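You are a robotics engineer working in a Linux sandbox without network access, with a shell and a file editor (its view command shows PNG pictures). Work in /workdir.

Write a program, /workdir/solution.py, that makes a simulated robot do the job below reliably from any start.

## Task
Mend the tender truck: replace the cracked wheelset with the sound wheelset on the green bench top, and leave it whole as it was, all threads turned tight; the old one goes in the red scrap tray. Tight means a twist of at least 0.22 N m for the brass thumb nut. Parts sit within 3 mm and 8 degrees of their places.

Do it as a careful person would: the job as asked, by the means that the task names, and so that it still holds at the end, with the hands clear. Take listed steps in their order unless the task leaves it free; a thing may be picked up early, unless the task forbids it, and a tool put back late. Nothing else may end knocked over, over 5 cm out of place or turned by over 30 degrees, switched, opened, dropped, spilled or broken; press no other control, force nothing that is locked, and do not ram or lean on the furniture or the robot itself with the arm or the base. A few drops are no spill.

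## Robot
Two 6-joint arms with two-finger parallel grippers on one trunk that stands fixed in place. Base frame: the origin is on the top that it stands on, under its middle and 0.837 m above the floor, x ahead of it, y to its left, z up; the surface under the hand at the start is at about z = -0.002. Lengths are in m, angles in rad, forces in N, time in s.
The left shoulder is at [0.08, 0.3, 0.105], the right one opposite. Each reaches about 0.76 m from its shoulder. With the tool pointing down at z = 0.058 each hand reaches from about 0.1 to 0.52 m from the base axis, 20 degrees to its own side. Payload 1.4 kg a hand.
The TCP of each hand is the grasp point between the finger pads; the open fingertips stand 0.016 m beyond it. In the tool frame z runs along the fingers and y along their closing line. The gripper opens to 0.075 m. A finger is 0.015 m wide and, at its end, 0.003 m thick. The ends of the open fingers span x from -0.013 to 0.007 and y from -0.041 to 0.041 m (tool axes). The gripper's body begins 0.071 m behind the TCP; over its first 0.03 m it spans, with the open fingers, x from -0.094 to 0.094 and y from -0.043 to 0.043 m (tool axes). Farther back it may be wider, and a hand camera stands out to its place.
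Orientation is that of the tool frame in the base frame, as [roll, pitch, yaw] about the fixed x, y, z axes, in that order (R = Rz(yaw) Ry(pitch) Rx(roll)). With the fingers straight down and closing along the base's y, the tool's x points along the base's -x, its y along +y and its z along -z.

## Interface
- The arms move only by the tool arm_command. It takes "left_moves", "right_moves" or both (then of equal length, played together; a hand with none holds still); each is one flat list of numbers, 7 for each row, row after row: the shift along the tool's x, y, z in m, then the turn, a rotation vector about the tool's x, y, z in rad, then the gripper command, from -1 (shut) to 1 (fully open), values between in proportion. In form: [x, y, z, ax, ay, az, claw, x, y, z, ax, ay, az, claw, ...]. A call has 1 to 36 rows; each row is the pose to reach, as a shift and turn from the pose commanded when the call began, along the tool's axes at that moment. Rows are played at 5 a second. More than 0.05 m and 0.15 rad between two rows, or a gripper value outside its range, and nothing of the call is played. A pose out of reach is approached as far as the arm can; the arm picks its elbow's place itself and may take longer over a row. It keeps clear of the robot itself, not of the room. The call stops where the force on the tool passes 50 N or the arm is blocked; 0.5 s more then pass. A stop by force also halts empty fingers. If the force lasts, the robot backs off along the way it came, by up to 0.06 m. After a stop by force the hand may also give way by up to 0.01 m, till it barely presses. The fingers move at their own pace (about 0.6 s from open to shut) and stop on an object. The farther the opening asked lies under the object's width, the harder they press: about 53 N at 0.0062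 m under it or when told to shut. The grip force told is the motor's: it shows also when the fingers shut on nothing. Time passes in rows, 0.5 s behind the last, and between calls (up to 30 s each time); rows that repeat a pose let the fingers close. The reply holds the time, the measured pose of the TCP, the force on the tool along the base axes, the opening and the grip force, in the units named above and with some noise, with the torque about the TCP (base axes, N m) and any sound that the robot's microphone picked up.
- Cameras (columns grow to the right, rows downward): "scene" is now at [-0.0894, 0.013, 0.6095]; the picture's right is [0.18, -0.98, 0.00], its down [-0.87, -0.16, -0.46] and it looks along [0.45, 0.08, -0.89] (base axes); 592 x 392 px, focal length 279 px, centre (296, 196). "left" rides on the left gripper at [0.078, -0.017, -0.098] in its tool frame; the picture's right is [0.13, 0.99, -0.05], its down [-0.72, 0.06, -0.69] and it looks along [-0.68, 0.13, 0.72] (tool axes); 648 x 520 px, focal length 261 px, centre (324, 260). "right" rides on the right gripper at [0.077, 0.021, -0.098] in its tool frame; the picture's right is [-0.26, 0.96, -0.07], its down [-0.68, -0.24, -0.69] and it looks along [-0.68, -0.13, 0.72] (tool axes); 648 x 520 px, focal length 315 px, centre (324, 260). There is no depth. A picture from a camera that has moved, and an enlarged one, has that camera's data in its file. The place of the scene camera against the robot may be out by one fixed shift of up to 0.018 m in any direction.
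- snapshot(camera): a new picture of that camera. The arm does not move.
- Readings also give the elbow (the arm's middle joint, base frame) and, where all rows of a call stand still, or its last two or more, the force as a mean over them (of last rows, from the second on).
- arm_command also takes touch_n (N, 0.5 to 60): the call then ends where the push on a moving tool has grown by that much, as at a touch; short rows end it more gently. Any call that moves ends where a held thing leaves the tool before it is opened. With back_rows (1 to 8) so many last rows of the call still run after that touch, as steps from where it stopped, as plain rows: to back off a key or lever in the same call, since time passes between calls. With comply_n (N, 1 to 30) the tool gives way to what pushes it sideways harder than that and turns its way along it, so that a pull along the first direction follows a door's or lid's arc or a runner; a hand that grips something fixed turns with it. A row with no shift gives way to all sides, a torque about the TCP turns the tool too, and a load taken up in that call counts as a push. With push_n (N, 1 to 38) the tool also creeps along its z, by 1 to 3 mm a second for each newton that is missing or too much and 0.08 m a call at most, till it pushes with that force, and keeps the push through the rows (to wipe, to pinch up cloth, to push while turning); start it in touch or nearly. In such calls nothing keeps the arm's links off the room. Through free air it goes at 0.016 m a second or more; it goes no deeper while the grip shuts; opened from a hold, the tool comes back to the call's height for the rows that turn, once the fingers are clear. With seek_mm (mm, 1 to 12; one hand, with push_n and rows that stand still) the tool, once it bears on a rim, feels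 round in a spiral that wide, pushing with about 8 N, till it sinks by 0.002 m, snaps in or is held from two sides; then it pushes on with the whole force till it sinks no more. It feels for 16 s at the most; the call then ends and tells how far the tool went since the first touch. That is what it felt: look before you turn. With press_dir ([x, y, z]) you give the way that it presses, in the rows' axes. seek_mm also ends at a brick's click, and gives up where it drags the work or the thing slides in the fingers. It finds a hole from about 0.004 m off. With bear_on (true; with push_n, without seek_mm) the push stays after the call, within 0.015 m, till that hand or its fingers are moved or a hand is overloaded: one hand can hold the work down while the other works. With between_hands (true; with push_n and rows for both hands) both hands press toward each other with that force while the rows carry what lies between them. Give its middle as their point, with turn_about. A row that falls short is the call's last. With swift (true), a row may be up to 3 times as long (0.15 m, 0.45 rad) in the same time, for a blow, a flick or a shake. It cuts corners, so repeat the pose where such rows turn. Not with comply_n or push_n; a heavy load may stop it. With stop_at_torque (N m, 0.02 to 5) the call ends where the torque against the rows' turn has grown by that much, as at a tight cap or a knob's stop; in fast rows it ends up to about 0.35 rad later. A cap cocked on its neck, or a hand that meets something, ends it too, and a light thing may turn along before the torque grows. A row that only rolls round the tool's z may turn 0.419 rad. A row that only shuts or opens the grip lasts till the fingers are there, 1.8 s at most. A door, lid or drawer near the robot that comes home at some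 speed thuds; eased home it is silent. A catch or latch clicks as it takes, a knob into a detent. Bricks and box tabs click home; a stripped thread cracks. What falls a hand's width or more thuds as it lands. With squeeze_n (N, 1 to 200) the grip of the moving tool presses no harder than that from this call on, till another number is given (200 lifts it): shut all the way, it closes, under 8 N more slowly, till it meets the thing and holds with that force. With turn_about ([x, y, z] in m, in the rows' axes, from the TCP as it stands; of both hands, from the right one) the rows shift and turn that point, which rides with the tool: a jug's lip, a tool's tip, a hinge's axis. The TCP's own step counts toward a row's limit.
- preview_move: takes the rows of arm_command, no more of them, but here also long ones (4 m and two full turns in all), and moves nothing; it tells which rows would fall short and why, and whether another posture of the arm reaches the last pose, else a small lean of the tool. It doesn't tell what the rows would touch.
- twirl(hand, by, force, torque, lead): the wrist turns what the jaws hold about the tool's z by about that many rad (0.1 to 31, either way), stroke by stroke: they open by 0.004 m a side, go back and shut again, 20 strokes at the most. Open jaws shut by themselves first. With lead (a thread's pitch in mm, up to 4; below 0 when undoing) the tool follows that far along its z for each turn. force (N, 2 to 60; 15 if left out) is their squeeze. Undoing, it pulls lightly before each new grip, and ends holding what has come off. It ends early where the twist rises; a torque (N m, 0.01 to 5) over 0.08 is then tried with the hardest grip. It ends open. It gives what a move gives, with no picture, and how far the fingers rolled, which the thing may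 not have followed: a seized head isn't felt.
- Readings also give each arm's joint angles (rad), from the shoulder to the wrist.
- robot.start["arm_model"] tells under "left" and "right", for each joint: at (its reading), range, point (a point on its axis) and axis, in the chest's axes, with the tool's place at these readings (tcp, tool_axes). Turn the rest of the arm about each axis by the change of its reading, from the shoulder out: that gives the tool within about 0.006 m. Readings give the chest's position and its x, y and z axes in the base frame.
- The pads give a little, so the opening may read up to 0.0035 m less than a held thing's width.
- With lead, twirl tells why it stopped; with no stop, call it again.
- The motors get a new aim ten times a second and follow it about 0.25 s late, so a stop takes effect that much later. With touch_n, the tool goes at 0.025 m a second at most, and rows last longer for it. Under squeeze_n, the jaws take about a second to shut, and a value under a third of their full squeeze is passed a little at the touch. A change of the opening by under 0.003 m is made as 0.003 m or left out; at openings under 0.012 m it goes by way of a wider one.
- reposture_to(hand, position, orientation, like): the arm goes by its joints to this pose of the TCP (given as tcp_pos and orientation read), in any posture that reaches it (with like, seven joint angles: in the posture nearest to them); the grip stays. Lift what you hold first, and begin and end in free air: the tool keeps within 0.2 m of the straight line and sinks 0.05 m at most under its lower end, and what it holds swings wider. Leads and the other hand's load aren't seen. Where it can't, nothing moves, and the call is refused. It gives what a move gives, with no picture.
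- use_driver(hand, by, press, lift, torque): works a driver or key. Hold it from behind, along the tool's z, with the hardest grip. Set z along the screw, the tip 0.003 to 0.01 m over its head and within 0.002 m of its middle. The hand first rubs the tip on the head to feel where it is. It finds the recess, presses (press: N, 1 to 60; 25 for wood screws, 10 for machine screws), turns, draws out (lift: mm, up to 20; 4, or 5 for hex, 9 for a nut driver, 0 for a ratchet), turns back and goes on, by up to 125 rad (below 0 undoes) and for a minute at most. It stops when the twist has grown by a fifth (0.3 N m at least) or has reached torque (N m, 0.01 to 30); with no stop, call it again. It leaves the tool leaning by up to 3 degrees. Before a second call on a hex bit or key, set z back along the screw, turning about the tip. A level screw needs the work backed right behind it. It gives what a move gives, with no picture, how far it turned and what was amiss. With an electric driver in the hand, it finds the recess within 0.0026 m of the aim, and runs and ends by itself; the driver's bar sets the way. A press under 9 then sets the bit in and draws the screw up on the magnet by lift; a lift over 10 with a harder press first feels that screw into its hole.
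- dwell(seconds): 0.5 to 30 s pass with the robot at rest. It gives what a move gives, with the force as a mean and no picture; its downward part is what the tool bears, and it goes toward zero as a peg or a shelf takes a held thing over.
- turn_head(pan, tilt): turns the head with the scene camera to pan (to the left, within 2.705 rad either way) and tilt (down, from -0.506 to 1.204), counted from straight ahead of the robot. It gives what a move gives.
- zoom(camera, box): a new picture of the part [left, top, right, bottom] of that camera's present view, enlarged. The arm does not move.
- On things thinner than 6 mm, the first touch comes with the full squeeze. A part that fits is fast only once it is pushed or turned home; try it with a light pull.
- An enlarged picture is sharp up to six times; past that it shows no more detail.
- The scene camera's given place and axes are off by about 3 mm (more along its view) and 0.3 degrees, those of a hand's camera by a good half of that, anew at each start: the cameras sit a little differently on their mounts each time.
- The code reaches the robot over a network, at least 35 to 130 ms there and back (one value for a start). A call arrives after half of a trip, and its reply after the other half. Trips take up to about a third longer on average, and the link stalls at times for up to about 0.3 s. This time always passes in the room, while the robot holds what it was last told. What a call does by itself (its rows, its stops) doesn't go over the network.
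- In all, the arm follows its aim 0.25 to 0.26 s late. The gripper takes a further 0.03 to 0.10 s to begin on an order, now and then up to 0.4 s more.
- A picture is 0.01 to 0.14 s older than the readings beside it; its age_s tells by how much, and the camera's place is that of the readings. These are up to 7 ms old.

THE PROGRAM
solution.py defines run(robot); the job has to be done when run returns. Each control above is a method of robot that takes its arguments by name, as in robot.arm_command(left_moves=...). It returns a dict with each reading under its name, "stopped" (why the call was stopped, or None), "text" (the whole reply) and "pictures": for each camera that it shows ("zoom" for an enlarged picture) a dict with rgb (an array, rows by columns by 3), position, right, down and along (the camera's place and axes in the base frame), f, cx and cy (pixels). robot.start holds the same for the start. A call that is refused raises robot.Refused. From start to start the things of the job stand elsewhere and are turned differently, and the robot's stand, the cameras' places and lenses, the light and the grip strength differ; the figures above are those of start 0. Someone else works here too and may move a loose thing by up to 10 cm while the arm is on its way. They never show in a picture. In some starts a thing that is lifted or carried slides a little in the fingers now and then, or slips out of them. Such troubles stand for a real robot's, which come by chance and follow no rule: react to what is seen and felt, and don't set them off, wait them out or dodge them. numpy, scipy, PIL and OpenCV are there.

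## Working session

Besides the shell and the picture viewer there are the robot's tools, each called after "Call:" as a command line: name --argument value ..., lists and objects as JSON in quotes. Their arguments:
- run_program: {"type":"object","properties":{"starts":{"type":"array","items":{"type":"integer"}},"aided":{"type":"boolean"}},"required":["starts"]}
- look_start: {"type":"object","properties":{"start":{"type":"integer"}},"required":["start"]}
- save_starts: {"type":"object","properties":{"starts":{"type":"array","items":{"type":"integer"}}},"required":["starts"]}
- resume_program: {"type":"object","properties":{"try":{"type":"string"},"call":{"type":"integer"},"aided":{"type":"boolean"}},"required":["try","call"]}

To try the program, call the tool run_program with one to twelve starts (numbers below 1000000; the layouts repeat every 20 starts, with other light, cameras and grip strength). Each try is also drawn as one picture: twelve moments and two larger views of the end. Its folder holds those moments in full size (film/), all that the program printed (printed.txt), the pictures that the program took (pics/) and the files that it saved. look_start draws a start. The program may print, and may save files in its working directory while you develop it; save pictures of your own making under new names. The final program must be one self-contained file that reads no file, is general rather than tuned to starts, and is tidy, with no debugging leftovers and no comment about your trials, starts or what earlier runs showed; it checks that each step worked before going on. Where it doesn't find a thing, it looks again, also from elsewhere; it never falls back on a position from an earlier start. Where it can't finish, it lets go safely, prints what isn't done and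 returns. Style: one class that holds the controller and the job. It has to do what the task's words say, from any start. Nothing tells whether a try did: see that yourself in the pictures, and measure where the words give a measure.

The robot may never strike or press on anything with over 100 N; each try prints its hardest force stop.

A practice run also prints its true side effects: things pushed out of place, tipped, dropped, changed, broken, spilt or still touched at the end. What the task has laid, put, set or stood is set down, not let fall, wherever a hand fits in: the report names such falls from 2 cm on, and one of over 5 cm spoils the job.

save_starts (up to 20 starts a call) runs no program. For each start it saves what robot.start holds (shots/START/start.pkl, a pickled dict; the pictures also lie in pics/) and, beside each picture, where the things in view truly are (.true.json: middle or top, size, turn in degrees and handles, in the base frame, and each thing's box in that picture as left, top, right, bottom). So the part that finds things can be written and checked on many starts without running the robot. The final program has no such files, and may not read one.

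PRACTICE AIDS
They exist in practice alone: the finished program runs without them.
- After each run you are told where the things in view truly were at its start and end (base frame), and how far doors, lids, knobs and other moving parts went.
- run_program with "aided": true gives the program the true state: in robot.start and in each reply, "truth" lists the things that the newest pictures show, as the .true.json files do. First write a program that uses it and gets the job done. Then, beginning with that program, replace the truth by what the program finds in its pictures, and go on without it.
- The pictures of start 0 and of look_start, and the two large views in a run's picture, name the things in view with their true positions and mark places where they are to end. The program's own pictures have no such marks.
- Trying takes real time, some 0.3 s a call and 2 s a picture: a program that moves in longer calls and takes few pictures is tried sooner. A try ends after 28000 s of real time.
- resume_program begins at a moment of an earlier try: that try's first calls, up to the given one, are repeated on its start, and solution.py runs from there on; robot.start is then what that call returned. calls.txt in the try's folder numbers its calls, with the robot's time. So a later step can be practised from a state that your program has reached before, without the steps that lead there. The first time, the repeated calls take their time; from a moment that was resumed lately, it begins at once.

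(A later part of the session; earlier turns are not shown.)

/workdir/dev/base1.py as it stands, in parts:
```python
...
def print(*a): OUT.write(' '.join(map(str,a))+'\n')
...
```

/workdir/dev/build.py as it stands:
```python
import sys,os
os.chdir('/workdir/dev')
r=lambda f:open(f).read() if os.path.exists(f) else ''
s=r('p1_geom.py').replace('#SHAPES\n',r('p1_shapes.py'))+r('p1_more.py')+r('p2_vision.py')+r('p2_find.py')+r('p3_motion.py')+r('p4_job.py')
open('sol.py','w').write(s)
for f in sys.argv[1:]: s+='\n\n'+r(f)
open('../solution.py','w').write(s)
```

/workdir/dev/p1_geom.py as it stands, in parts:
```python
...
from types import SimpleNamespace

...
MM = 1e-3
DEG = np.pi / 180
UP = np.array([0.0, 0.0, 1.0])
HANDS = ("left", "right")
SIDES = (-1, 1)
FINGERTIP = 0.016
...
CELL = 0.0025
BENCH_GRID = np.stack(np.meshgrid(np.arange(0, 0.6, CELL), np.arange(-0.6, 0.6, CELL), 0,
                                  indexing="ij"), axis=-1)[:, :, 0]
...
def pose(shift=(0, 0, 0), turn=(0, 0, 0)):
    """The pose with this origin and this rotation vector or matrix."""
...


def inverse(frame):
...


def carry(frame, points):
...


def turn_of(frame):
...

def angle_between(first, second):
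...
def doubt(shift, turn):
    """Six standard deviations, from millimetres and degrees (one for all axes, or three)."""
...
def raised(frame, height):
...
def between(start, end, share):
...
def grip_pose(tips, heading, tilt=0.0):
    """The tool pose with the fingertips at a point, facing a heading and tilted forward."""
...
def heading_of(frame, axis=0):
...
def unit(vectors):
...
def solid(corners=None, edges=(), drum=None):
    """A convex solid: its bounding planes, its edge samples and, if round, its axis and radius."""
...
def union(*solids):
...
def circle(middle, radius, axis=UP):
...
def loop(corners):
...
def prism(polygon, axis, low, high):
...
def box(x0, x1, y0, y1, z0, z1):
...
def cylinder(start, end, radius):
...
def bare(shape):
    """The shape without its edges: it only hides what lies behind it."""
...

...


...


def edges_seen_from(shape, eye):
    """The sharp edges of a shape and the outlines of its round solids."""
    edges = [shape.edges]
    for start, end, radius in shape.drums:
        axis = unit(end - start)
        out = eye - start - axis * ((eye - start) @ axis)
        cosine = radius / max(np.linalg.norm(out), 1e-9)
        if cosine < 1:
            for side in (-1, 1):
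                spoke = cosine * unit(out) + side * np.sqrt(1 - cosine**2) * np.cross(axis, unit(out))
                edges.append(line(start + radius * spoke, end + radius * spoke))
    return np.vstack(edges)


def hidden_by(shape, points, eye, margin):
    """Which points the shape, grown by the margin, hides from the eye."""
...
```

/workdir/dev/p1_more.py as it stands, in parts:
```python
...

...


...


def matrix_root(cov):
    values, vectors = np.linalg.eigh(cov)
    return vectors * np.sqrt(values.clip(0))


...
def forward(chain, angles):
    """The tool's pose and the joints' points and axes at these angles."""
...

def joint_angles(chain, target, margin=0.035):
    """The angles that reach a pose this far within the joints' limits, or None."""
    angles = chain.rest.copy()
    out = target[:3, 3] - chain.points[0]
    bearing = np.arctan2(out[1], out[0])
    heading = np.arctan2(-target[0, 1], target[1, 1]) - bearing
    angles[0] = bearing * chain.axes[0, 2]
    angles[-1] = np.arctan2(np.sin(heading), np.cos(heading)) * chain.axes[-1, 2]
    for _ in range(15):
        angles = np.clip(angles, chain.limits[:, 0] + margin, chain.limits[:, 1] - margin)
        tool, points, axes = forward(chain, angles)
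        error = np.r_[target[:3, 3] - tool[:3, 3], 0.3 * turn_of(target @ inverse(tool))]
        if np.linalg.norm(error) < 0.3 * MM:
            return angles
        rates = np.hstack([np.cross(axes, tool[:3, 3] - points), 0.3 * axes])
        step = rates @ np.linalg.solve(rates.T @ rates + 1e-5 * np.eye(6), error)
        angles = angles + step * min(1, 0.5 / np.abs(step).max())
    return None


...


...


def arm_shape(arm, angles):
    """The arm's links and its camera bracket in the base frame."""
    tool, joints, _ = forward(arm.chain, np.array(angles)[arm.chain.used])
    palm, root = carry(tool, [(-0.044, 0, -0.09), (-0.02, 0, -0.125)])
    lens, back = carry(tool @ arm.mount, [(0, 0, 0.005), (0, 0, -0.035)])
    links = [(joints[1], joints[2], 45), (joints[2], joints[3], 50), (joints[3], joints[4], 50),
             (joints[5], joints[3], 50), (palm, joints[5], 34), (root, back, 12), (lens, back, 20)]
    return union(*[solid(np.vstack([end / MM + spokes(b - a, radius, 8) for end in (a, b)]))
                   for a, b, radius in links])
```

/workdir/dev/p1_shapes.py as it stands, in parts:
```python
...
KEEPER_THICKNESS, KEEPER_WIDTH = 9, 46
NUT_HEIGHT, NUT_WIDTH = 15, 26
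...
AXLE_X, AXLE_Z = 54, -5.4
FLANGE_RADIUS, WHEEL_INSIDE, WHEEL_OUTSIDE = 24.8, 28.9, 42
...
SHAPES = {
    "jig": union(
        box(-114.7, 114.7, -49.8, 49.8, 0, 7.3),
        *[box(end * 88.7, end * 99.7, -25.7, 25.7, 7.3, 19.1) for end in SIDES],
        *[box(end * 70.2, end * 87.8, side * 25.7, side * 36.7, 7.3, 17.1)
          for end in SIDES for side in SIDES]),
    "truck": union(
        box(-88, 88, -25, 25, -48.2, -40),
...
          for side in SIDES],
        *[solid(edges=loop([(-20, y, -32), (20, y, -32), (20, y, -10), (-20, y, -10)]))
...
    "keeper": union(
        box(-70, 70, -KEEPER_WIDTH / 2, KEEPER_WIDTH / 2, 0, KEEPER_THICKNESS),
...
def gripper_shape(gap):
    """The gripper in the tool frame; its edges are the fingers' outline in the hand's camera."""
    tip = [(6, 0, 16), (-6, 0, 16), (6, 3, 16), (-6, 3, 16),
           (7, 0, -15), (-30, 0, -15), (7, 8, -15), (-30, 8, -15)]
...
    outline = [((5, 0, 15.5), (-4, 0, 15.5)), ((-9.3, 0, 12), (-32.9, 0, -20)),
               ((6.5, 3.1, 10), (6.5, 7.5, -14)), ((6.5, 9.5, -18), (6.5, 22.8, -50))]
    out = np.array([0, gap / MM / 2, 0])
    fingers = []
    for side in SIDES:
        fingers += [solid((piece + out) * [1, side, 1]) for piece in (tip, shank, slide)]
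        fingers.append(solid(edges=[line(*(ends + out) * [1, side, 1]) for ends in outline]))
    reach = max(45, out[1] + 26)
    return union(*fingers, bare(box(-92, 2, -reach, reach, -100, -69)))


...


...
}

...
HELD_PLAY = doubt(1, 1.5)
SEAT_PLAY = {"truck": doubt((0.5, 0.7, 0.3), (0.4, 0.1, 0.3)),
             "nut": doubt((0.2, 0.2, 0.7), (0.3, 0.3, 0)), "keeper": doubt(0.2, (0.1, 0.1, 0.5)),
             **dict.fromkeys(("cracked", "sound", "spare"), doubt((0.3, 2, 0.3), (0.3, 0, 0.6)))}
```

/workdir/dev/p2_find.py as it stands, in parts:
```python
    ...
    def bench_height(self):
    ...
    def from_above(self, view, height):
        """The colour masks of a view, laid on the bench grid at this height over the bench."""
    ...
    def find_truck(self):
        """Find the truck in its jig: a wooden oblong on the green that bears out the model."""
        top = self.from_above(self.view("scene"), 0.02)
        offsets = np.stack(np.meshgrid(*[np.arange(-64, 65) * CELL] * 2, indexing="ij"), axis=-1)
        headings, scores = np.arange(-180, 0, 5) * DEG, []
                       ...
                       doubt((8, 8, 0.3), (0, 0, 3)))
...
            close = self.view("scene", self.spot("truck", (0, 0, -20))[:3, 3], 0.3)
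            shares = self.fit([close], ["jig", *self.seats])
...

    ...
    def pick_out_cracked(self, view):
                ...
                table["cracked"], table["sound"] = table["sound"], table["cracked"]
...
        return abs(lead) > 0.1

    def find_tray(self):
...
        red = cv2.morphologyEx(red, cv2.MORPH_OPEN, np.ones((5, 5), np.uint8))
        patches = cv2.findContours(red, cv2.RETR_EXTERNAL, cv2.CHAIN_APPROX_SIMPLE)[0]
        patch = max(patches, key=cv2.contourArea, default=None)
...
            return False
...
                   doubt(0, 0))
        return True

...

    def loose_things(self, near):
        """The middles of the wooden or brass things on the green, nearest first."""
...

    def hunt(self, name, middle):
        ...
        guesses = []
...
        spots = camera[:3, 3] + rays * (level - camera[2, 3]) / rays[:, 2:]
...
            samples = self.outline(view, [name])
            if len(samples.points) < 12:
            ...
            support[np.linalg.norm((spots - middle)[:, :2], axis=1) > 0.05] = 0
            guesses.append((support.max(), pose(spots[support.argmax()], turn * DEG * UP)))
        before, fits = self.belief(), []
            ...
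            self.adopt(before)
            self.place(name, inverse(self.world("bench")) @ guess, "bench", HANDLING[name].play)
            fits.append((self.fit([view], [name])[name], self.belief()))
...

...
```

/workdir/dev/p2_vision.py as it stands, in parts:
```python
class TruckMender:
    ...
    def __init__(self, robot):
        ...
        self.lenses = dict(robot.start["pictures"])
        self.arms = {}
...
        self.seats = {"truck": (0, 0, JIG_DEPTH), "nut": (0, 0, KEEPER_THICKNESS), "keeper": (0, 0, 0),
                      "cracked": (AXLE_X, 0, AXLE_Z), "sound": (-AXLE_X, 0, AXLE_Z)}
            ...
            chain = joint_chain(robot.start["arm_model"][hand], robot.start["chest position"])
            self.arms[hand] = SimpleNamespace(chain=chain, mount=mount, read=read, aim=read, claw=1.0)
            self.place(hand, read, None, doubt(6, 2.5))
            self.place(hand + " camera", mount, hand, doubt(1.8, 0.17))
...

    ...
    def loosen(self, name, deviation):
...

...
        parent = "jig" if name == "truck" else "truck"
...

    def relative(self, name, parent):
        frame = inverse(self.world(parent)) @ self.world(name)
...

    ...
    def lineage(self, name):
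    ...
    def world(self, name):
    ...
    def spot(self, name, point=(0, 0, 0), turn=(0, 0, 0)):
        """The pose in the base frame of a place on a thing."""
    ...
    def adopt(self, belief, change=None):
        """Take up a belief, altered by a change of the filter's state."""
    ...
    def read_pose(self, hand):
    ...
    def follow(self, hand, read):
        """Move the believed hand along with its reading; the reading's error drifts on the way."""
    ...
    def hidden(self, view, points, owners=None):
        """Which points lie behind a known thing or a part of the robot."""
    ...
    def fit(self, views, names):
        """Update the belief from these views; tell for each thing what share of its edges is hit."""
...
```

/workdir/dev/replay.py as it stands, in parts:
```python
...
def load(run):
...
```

```bash
cd /workdir/dev
python3 - <<'E'
s=open('p1_shapes.py').read()
a=s.index('    "truck": union(');b=s.index('    "keeper": union(')
s=s[:a]+'''    "truck": union(
        box(-88, 88, -25, 25, -48.2, -40),
        slab(-26, 26, -17, 17, -40, 0),
        *[slab(-48.8, 48.8, side * 17, side * 25, -9, 0) for side in SIDES],
        *[slab(end * 59.2, end * 71, side * 17, side * 25, -9, 0) for end in SIDES for side in SIDES],
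        *[bare(prism([(-87, -40), (87, -40), (75, -9), (-75, -9)], 1, side * 17, side * 25))
          for side in SIDES],
        *[solid(edges=loop([(-20, y, -32), (20, y, -32), (20, y, -10), (-20, y, -10)]))
          for y in (-25, 25)],
        peg(0, 3, 2, STUD_HEIGHT), peg(-20, 2.5, 1.4, DOWEL_HEIGHT), peg(20, 2.5, 1.4, DOWEL_HEIGHT)),
'''+s[b:]
s=s.replace('STUD_HEIGHT = 19\n','STUD_HEIGHT, DOWEL_HEIGHT = 19.4, 6.6\nTHREAD_TOP, PITCH = 15.4, 1\n')
s=s.replace('''    shank = [*tip[4:], (7, 0, -78), (7, 26, -56), (7, 26, -78),
             (-72, 0, -58), (-72, 26, -58), (-72, 0, -78), (-72, 26, -78)]
''','''    shank = [*tip[4:], (7, 0, -55), (7, 25, -55), (-60, 0, -55), (-60, 20, -55)]
    slide = [(x, y, z) for x in (-92, 7) for y in (0, 25) for z in (-55, -78)]
''').replace('for piece in (tip, shank)]','for piece in (tip, shank, slide)]')
a=s.index('# How the parts can lie');b=s.index('HELD_PLAY')
s=s[:a]+'''def gripper_underside(gap):
    """Points of the gripper, other than its fingertips, that come near to what lies below."""
    half = gap / MM / 2
    backs = [(-17 - 43 * k, side * (half + 20 * k), -55 * k)
             for k in np.linspace(0, 1, 7) for side in SIDES]
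    slides = [(x, y, -55) for x in np.linspace(-94, 7, 9) for y in np.linspace(-1, 1, 9) * (half + 26)]
    camera = [(x, y, -80) for x in (60, 80, 105) for y in (-40, -20, 0, 20, 40)]
    return np.array(backs + slides + camera) * MM


# For each part: where the fingertips take it, its width there, the headings of the grip, how far
# it has to go straight up from its seat, the room it takes up, and how it lies on the bench.
WHEELSET_HANDLING = SimpleNamespace(
    tips=[(0, side * 35.5, 11) for side in SIDES], width=13, headings=(0, 180), lift=12,
    spine=[(0, -32, 0), (0, 32, 0)], height=FLANGE_RADIUS, turns=range(0, 180, 6),
    play=doubt((2, 2, 2.5), (1, 0, 3)))
HANDLING = {
    "nut": SimpleNamespace(
        tips=[(0, 0, 3.5)], width=NUT_WIDTH, headings=range(0, 360, 30), lift=7,
        spine=[(0, 0, 0)], height=0, turns=[0], play=doubt((2, 2, 0.5), (0.3, 0.3, 0))),
    "keeper": SimpleNamespace(
        tips=[(0, 0, 2)], width=KEEPER_WIDTH, headings=(0, 180), lift=22,
        spine=[(-52, 0, 0), (0, 0, 0), (52, 0, 0)], height=0, turns=range(0, 180, 3),
        play=doubt((2, 2, 0.5), (0.3, 0.3, 2))),
    "cracked": WHEELSET_HANDLING,
    "spare": WHEELSET_HANDLING,
}

# How far a part may shift between two looks, in the fingers or in its seat.
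'''+s[b:]
s=s.replace('doubt((0.3, 1, 0.3), (0.3, 0, 0.6))','doubt((0.3, 2, 0.3), (0.3, 0, 0.6))')
open('p1_shapes.py','w').write(s)

s=open('p1_geom.py').read()
s=s.replace('''def edges_seen_from(''','''def slab(x0, x1, y0, y1, z0, z1):
    """A box of which only the top face stands out."""
    top = loop([(x0, y0, z1), (x1, y0, z1), (x1, y1, z1), (x0, y1, z1)])
    return union(bare(box(x0, x1, y0, y1, z0, z1)), solid(edges=top))


def peg(x, radius, tip_radius, height):
    return union(cylinder((x, 0, 0), (x, 0, height - 1.8), radius),
                 solid(edges=[circle((x, 0, height), tip_radius)]))


def edges_seen_from(''').replace('''CELL = 0.0025
''','''DEAD_BANDS = np.array([3.5, 8, -12, 11, 5, 5]) * 1e-3
STROKE = 2.4
CELL = 0.0025
''')
open('p1_geom.py','w').write(s)

s=open('p1_more.py').read()
s=s.replace('''def matrix_root(''','''def room_within(mask):
    """How far each cell of the bench grid is from the mask's border, specks aside."""
    mask = cv2.morphologyEx(np.uint8(mask), cv2.MORPH_CLOSE, np.ones((5, 5), np.uint8))
    return CELL * cv2.distanceTransform(mask, cv2.DIST_L2, 3)


def grid_values(grid, points):
    cells = np.round((points - BENCH_GRID[0, 0])[..., :2] / CELL).astype(int)
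    return grid[tuple(np.moveaxis(cells.clip(0, np.array(grid.shape) - 1), -1, 0))]


def matrix_root(''').replace('margin=0.02)','margin=0.035)')
open('p1_more.py','w').write(s)

s=open('p2_vision.py').read()
s=s.replace('''        self.arms = {}
''','''        self.arms = {}
        self.bare_room = self.low_room = None
''').replace('''mount=mount, read=read, aim=read,
                                              claw=1.0, held=None)''','''mount=mount, read=read, aim=read, claw=1.0)''')
s=s.replace('''    def relative(self''','''    def seat(self, name, play=1):
        """Take a thing to be in its seat."""
        parent = "jig" if name == "truck" else "truck"
        self.place(name, pose(np.multiply(self.seats[name], MM)), parent, play * SEAT_PLAY[name])

    def relative(self''')
open('p2_vision.py','w').write(s)

s=open('p2_find.py').read()
s=s.replace('''            for name, seat in self.seats.items():
                parent = "jig" if name == "truck" else "truck"
                self.place(name, pose(np.multiply(seat, MM)), parent, SEAT_PLAY[name])
''','''            for name in self.seats:
                self.seat(name)
''').replace('''        return abs(lead) > 0.1
''','''        self.seats["spare"] = self.seats["cracked"]
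        return abs(lead) > 0.1
''')
a=s.index('    def find_tray(');b=s.index('    def loose_things(')
s=s[:a]+'''    def find_tray(self):
        """Find the red tray; its frame lies on its floor, with y along its length."""
        red = np.uint8(self.from_above(self.view("scene"), 0.015).red)
        red = cv2.morphologyEx(red, cv2.MORPH_OPEN, np.ones((5, 5), np.uint8))
        patches = cv2.findContours(red, cv2.RETR_EXTERNAL, cv2.CHAIN_APPROX_SIMPLE)[0]
        patch = max(patches, key=cv2.contourArea, default=None)
        if patch is None or cv2.contourArea(patch) * CELL**2 < 0.008:
            return False
        corners = cv2.boxPoints(cv2.minAreaRect(patch))[:, ::-1] * CELL + BENCH_GRID[0, 0, :2]
        across = min(np.diff(corners, axis=0), key=np.linalg.norm)
        self.place("tray", pose((*corners.mean(0), 0.004), np.arctan2(*across[::-1]) * UP), "bench",
                   doubt(0, 0))
        return True

    def survey(self):
        """Map where the bench is bare, and where nothing stands on it that may be tall."""
        view = self.view("scene")
        floor = self.from_above(view, 0)
        coarse = BENCH_GRID[2::4, 2::4] + self.bench_height() * UP
        known = self.hidden(view, coarse.reshape(-1, 3)).reshape(coarse.shape[:2])
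        known = np.kron(cv2.dilate(np.uint8(known), np.ones((3, 3), np.uint8)), np.ones((4, 4))) > 0
        tray = cv2.dilate(np.uint8(floor.red), np.ones((9, 9), np.uint8)) > 0
        self.bare_room = room_within(floor.green)
        self.low_room = room_within(floor.green | tray | known)

'''+s[b:]
s=s.replace('''        for rest in RESTS[name]:
            level = self.bench_height() + rest[2, 3] * self.scale
            spots = camera[:3, 3] + rays * (level - camera[2, 3]) / rays[:, 2:]
            self.place(name, pose((*middle[:2], level), rest[:3, :3]), None, doubt(0, 0))
''','''        level = self.bench_height() + HANDLING[name].height * self.size(name)
        spots = camera[:3, 3] + rays * (level - camera[2, 3]) / rays[:, 2:]
        for turn in HANDLING[name].turns:
            self.place(name, pose((*middle[:2], level), turn * DEG * UP), None, doubt(0, 0))
''').replace('pose(spots[support.argmax()], rest[:3, :3])','pose(spots[support.argmax()], turn * DEG * UP)').replace('REST_PLAY[name]','HANDLING[name].play')
open('p2_find.py','w').write(s)
E
cat > p3_motion.py <<'E'

    # ------------------------------------------------------------ moving
    # A target is a pose that the hand is truly to have; an aim is one in terms of its readings.

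    def note(self, reply):
        self.reading = reply
        for hand in HANDS:
            self.follow(hand, self.read_pose(hand))
        return reply

    def aim_for(self, hand, target):
        true, read = self.world(hand), self.arms[hand].read
        return pose((target + read - true)[:3, 3], (read @ inverse(true) @ target)[:3, :3])

    def reachable(self, hand, aim):
        """The aim, leaned as little as it takes to reach it, and the joints' angles there."""
        chain = self.arms[hand].chain
        axis = unit(np.cross(aim[:3, 3] - chain.points[0], UP))
        for lean in np.r_[0:6, 6:20:2, 20:70:4, -5:-30:-5] * DEG:
            leaned = pose(aim[:3, 3], (pose(turn=lean * axis) @ aim)[:3, :3])
            angles = joint_angles(chain, leaned)
            if angles is not None:
                return leaned, angles
        raise RuntimeError(f"the {hand} hand cannot reach its next place")

    def command(self, hand, rows, **options):
        """Play rows of an aim and a claw value each; tell whether the hand went all the way."""
        arm = self.arms[hand]
        for first in range(0, len(rows), 36):
            batch, moves = rows[first:first + 36], []
            for aim, claw in batch:
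                step = inverse(arm.aim) @ aim
                moves += [round(float(value), 7) for value in (*step[:3, 3], *turn_of(step), claw)]
            reply = self.note(self.robot.arm_command(**{hand + "_moves": moves}, **options))
            arm.aim, arm.claw = batch[-1]
            if reply["stopped"] or "out of reach" in reply["text"]:
                arm.aim = arm.read
                return False
        return True

    def play(self, hand, aims, stride=0.012):
        """Move through these aims in straight lines."""
        arm, rows = self.arms[hand], []
        for start, end in zip([arm.aim, *aims], aims):
            count = 1 + int(max(np.linalg.norm((end - start)[:3, 3]) / stride,
                                angle_between(start, end) / 0.12))
            rows += [(between(start, end, (k + 1) / count), arm.claw) for k in range(count)]
        return self.command(hand, rows)

    def rise(self, hand, height, stride=0.006):
        self.play(hand, [self.reachable(hand, raised(self.arms[hand].aim, height))[0]], stride)

    def settle(self, hand, target):
        """Come to rest at the target, with a fading wiggle that frees the joints of their friction."""
        aim, angles = self.reachable(hand, self.aim_for(hand, target))
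        wiggle = [forward(self.arms[hand].chain, angles + 2.6 * (-0.8) ** k * DEAD_BANDS)[0]
                  for k in range(7)]
        self.play(hand, [aim, *wiggle, aim])

    def travel(self, hand, target, height=0.125):
        """Go up, across with the tool this high over the bench, and down to the target."""
        arm, legs = self.arms[hand], []
        for aim in (arm.aim, self.aim_for(hand, target)):
            climb = max(0, self.bench_height() + height - aim[2, 3])
            legs.append([self.reachable(hand, raised(aim, rise))
                         for rise in np.linspace(0, climb, 1 + int(np.ceil(climb / 0.02)))])
        start, end = (leg[-1][1] for leg in legs)
        up, down = ([aim for aim, _ in leg] for leg in legs)
        count = 2 + int(np.abs(end - start).max() / 0.1)
        across = [forward(arm.chain, angles)[0] for angles in np.linspace(start, end, count)]
        if not self.play(hand, up[1:] + across + down[::-1], 0.03):
            raise RuntimeError(f"the {hand} hand was held up on its way")

    def set_grip(self, hand, gap, squeeze=200):
        self.command(hand, [(self.arms[hand].aim, claw_for(gap))], squeeze_n=squeeze)
        return self.reading[hand + "_finger_gap"]

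    def withdraw(self, hand):
        """Take a hand to its resting place, high up before its shoulder."""
        shoulder = self.arms[hand].chain.points[0]
        rest = grip_pose((0.27, 1.06 * shoulder[1], 0.165), 0, 8 * DEG)
        if np.linalg.norm((rest - self.world(hand))[:3, 3]) > 0.02:
            self.travel(hand, rest, 0.15)
E
python3 - <<'E'
s=open('/workdir/dev/p1_more.py').read()
s=s.replace('''def arm_shape(''','''def strain(chain, targets):
    """A rough cost of these poses for an arm; infinite where they are plainly out of its reach."""
    x, y, _ = np.moveaxis(targets[..., :3, 3] - chain.points[0], -1, 0)
    reach = np.hypot(x, y)
    roll = np.abs(np.angle((targets[..., 1, 1] - 1j * targets[..., 0, 1]) / (x + 1j * y)))
    cost = (roll / 1.5) ** 4 + ((reach - 0.31) / 0.15) ** 2
    return np.where((roll < 2.3) & (reach > 0.12) & (reach < 0.66), cost, np.inf)


def claw_for(gap):
    return min(gap / 0.0375 - 1, 1)


def arm_shape(''')
open('/workdir/dev/p1_more.py','w').write(s)
E
cat > p4_job.py <<'E'

    # ------------------------------------------------------------ choosing grips and places

    def jaw_gap(self, name):
        """The opening with which the fingers pass a part."""
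        return HANDLING[name].width * self.size(name) + 0.014

    def level_pose(self, name):
        """A part's pose without the turn that its round shape leaves free."""
        frame = self.world(name)
        if name == "keeper":
            return frame
        if name == "nut":
            return pose(frame[:3, 3])
        axle = frame[:3, 1]
        ahead = unit(np.cross(axle, UP))
        return pose(frame[:3, 3], np.c_[ahead, axle, np.cross(ahead, axle)])

    def workable(self, hand, target, name):
        """Whether the hand can move straight up and down at this pose, clear of other things."""
        aim = self.aim_for(hand, target)
        for rise in (HANDLING[name].lift * self.size(name) + 0.003, -0.004):
            if joint_angles(self.arms[hand].chain, raised(aim, rise), 0.06) is None:
                return False
        points = carry(target, gripper_underside(self.jaw_gap(name)))
        for other in self.frames.keys() & SHAPES.keys() - {name}:
            local = carry(inverse(self.world(other)), [*points, points[0] + 10 * UP]) / self.size(other)
            if hidden_by(SHAPES[other], local[:-1], local[-1], 6).any():
                return False
        low = points[:, 2] < self.bench_height() + 0.11
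        return grid_values(self.low_room, points[low]).min(initial=1) > 0

    def places(self, name, where):
        """The poses that a part may be given in the truck, the tray or on the bench, with costs."""
        part, size = HANDLING[name], self.size(name)
        if where == "truck":
            turns = [0] if name == "keeper" else part.headings
            poses = [pose(np.multiply(self.seats[name], size), turn * DEG * UP) for turn in turns]
            return np.array(poses), np.zeros(len(turns))
        turns = np.arange(0, 360, 30) * DEG
        along = heading_of(self.world("truck")) if where == "bench" else 0
        poses = np.array([pose(part.height * size * UP, (along + turn) * UP) for turn in turns])
        costs = np.sin(turns) ** 2 * (name != "nut")
        if where == "tray":
            return poses, 2 * costs
        spots = BENCH_GRID[::6, ::6].reshape(-1, 3)
        poses = np.array([pose(spot) for spot in spots])[:, None] @ poses
        spine = np.einsum("stij,kj->stki", poses[..., :3, :], np.c_[np.multiply(part.spine, size),
                                                                   np.ones(len(part.spine))])
        room = grid_values(self.bare_room, spine).min(2)
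        distance = np.linalg.norm((spots - self.world("truck")[:3, 3])[:, :2], axis=1)
        costs = costs + 10 * distance[:, None] + 80 * (0.06 - room).clip(0)
        free = (room > 0.036) & (np.linalg.norm(spots, axis=1) > 0.12)[:, None]
        return poses[free], costs[free]

    def choose(self, name, where, grips):
        """The cheapest plan for these grips (cost, hand, pose on the part) that works, or None."""
        poses, costs = self.places(name, where)
        goals = self.world(where) @ poses
        totals = np.array([cost + costs + strain(self.arms[hand].chain, goals @ grip)
                           for cost, hand, grip in grips])
        for index in np.argsort(totals, axis=None)[:min(600, np.isfinite(totals).sum())]:
            which, place = divmod(index, len(poses))
            _, hand, grip = grips[which]
            if self.workable(hand, goals[place] @ grip, name):
                return SimpleNamespace(name=name, where=where, place=poses[place], hand=hand, grip=grip)
        return None

    def plan(self, name, where):
        """Choose a hand, a grip and a place; on the bench, if no grip serves all the way."""
        part, source, grips = HANDLING[name], self.level_pose(name), []
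        for hand, tips, heading, tilt in product(HANDS, part.tips, part.headings, (0, 8, 16, 24, 32)):
            tips = np.multiply(tips, self.size(name)) + 5 * MM * np.sin(tilt * DEG) * UP
            grip = grip_pose(tips, heading * DEG, tilt * DEG)
            cost = strain(self.arms[hand].chain, source @ grip) + tilt / 16
            if np.isfinite(cost) and self.workable(hand, source @ grip, name):
                grips.append((cost, hand, grip))
        plan = self.choose(name, where, grips) or self.choose(name, "bench", grips)
        if plan is None:
            raise RuntimeError(f"no hand can take the {name} from where it lies")
        return plan

    # ------------------------------------------------------------ handling parts

    def look(self, hand, where, play=1):
        """Fit the truck or a loose part, and what the hand holds, to new pictures of two cameras."""
        root = "jig" if "jig" in self.lineage(where) else where
        names = [name for name in self.frames if name in SHAPES and {root, hand} & set(self.lineage(name))]
        views = [self.view("scene", self.spot(where)[:3, 3] - 0.01 * UP, 0.27), self.view(hand)]
        before, fits = self.belief(), []
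        for play in (1, 4):
            self.adopt(before)
            for name in names:
                frame = self.frames[name]
                if frame.parent in ("jig", "truck"):
                    self.seat(name, play)
                elif name != "jig":
                    deviation = HELD_PLAY if frame.parent == hand else HANDLING[name].play
                    self.place(name, frame.pose, frame.parent, play * deviation)
            self.loosen(hand, (play - 1) * doubt(1, 0.3))
            fits.append((self.fit(views, names), self.belief()))
            if all(fits[-1][0][name] > 0.62 for name in names if name in HANDLING):
                break
        shares, belief = max(fits, key=lambda fit: sum(fit[0].values()))
        self.adopt(belief)
        return shares

    def watch(self, hand, name, where=None):
        """Look, and make sure that a part still is where it is taken to be."""
        held = self.frames[name].parent == hand
        if held and not self.grips(hand, name):
            raise LookupError(f"the {name} is not between the fingers")
        where = where or ("truck" if self.frames[name].parent == "truck" else name)
        if self.look(hand, where)[name] < 0.5:
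            raise LookupError(f"the {name} is not where it was")

    def grips(self, hand, name):
        slack = self.reading[hand + "_finger_gap"] - HANDLING[name].width * self.size(name)
        return -0.006 < slack < 0.003

    def pick(self, plan):
        """Take hold of the part and lift it out of its place."""
        name, hand = plan.name, plan.hand
        self.arms[hand].claw = claw_for(self.jaw_gap(name))
        self.travel(hand, raised(self.level_pose(name) @ plan.grip, 0.04))
        self.watch(hand, name)
        self.play(hand, [self.reachable(hand, self.aim_for(hand, raised(self.level_pose(name) @ plan.grip, 0.018)))[0]])
        self.watch(hand, name)
        for _ in range(3):
            self.settle(hand, self.level_pose(name) @ plan.grip)
            self.watch(hand, name)
            if np.linalg.norm((self.level_pose(name) @ plan.grip - self.world(hand))[:3, 3]) < 1.6 * MM:
                break
        self.set_grip(hand, 0)
        if not self.grips(hand, name):
            raise LookupError(f"the fingers missed the {name}")
        where = "truck" if self.frames[name].parent == "truck" else name
        self.place(name, inverse(plan.grip), hand, HELD_PLAY)
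        self.rise(hand, HANDLING[name].lift * self.size(name) + 0.003, 0.003)
        self.watch(hand, name, where)

    def hand_for(self, plan):
        """The hand's pose that brings the part to its place, as it now sits in the fingers."""
        return self.world(plan.where) @ plan.place @ inverse(self.frames[plan.name].pose)

    def carry_to(self, plan, rise):
        hang = 0.035 if HANDLING[plan.name].height else 0.003
        self.travel(plan.hand, raised(self.hand_for(plan), rise), 0.115 + hang)

    def set_down(self, plan):
        """Lower the part until the bench or the tray bears it."""
        arm = self.arms[plan.hand]
        self.carry_to(plan, 0.025)
        self.watch(plan.hand, plan.name)
        self.play(plan.hand, [self.aim_for(plan.hand, raised(self.hand_for(plan), 0.002))])
        for _ in range(8):
            height = arm.read[2, 3]
            self.rise(plan.hand, -0.003)
            if height - arm.read[2, 3] < 1.2 * MM and (arm.read - arm.aim)[2, 3] > 4 * MM:
                self.play(plan.hand, [arm.read])
                return
        raise LookupError(f"the {plan.name} met nothing to stand on")

    def insert(self, plan):
        """Feel the part into its seat on the truck, looking after every step."""
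        name, hand = plan.name, plan.hand
        hover = HANDLING[name].lift * self.size(name)
        self.carry_to(plan, hover + 0.01)
        self.watch(hand, name, "truck")
        trim = np.zeros(3)
        for attempt in range(12):
            stray = np.r_[self.random.normal(0, 0.2 * MM * min(attempt // 2, 4), 2), 0]
            for _ in range(3):
                self.settle(hand, pose(trim + stray + hover * UP) @ self.hand_for(plan))
                self.watch(hand, name, "truck")
                miss = (self.world("truck") @ plan.place - self.world(name))[:3, 3] + stray + hover * UP
                trim = (trim + 0.7 * miss).clip(-2 * MM, 2 * MM)
                if np.linalg.norm(miss[:2]) < 0.6 * MM:
                    break
            height = hover
            while True:
                self.play(hand, [raised(self.arms[hand].aim, (self.arms[hand].read - self.arms[hand].aim)[2, 3]
                                        - min(height + 0.004, 0.01))], 0.002)
                self.watch(hand, name, "truck")
                sunk_from, height = height, (self.world(name) - self.world("truck") @ plan.place)[2, 3]
                if height < 1.5 * MM:
                    self.play(hand, [self.arms[hand].read])
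                    return
                if sunk_from - height < 4 * MM:
                    break
            hover = height + 0.003
        raise RuntimeError(f"the {name} does not go into its seat")

    def let_go(self, plan):
        self.set_grip(plan.hand, self.jaw_gap(plan.name))
        self.place(plan.name, plan.place, plan.where, doubt(0, 0))
        self.rise(plan.hand, 0.025)
        self.watch(plan.hand, plan.name)

    def move(self, name, where):
        """Bring a part to the bench, the tray or its seat."""
        for _ in range(6):
            self.survey()
            plan = self.plan(name, where)
            for hand in HANDS:
                if hand != plan.hand:
                    self.withdraw(hand)
            self.pick(plan)
            if plan.where == "truck":
                self.insert(plan)
            else:
                self.set_down(plan)
            self.let_go(plan)
            if plan.where == where:
                return
E
sed -i 's/^from types import SimpleNamespace/from itertools import product\nfrom types import SimpleNamespace/' p1_geom.py
python3 build.py; sed -n 28,53p kin.py; python3 - <<'E'
import json
for t in json.load(open('/workdir/shots/1/pics/000_scene.true.json'))['things']:
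    if any(k in t['name'] for k in('tray','holder','leaflet')):print(t)
E
```

```text
    T={}
    for c in ['scene','left','right']:
        for t in json.load(open(f'/workdir/shots/{s}/pics/000_{c}.true.json'))['things']:
            if 'centre' in t:
                n=t['name']
                if n=='sound wheelset' and t['centre'][2]<0.038:n='spare'
                T[n]=t
    return T
if __name__=='__main__':
    L=pickle.load(open('/workdir/runs/004_start0/log.pkl','rb'))
    for i in (3,6,9,12): print(L[i][2]['right_joint angles'])
    for s in range(20):
        d=pickle.load(open(f'/workdir/shots/{s}/start.pkl','rb'));T=truth(s)
        n=np.array(T['brass thumb nut']['centre']);out=f'{s:2d} {n}'
        for h in('left','right'):
            K=Kin(d['arm_model'][h],d['chest position'])
            v=n-K.pt[0];az=np.degrees(np.arctan2(v[1],v[0]))
            out+=f' | {h} d={np.hypot(*v[:2]):.3f} az={az:4.0f}'
            for f in (az,0,np.sign(az)*90,az-np.sign(az)*60,az-np.sign(az)*90,az-np.sign(az)*115):
                best=-9;q=None
                for dz in np.arange(-0.05,0.16,0.01):
                    q=K.ik(n+[0,0,dz],down(f),q)
                    if q is None:break
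                    best=dz*100
                out+=f' {best:3.0f}'
        print(out)
{'name': 'red scrap tray', 'top': [0.294, 0.16, -0.001], 'size': [0.132, 0.16], 'yaw': -93.0}
{'name': 'tender truck leaflet', 'centre': [0.499, -0.14, 0.122], 'size': [0.408, 0.195, 0.253], 'yaw': -93.0, 'tilt': 0, 'foot_top_z': [-0.005, 0.248], 'box': [242, 108, 383, 211]}
{'name': 'red scrap tray', 'centre': [0.294, 0.16, 0.008], 'size': [0.138, 0.166, 0.025], 'yaw': -93.0, 'tilt': 0, 'foot_top_z': [-0.005, 0.02], 'box': [188, 218, 246, 278]}
{'name': 'notched wheelset holder', 'centre': [0.178, -0.231, 0.012], 'size': [0.069, 0.044, 0.034], 'yaw': -71.0, 'tilt': 0, 'foot_top_z': [-0.005, 0.029], 'box': [352, 253, 386, 283]}
{'name': 'long dowel-hole holder', 'centre': [0.158, -0.539, 0.003], 'size': [0.183, 0.051, 0.016], 'yaw': -92.0, 'tilt': 0, 'foot_top_z': [-0.005, 0.011], 'box': [449, 249, 522, 275]}
```

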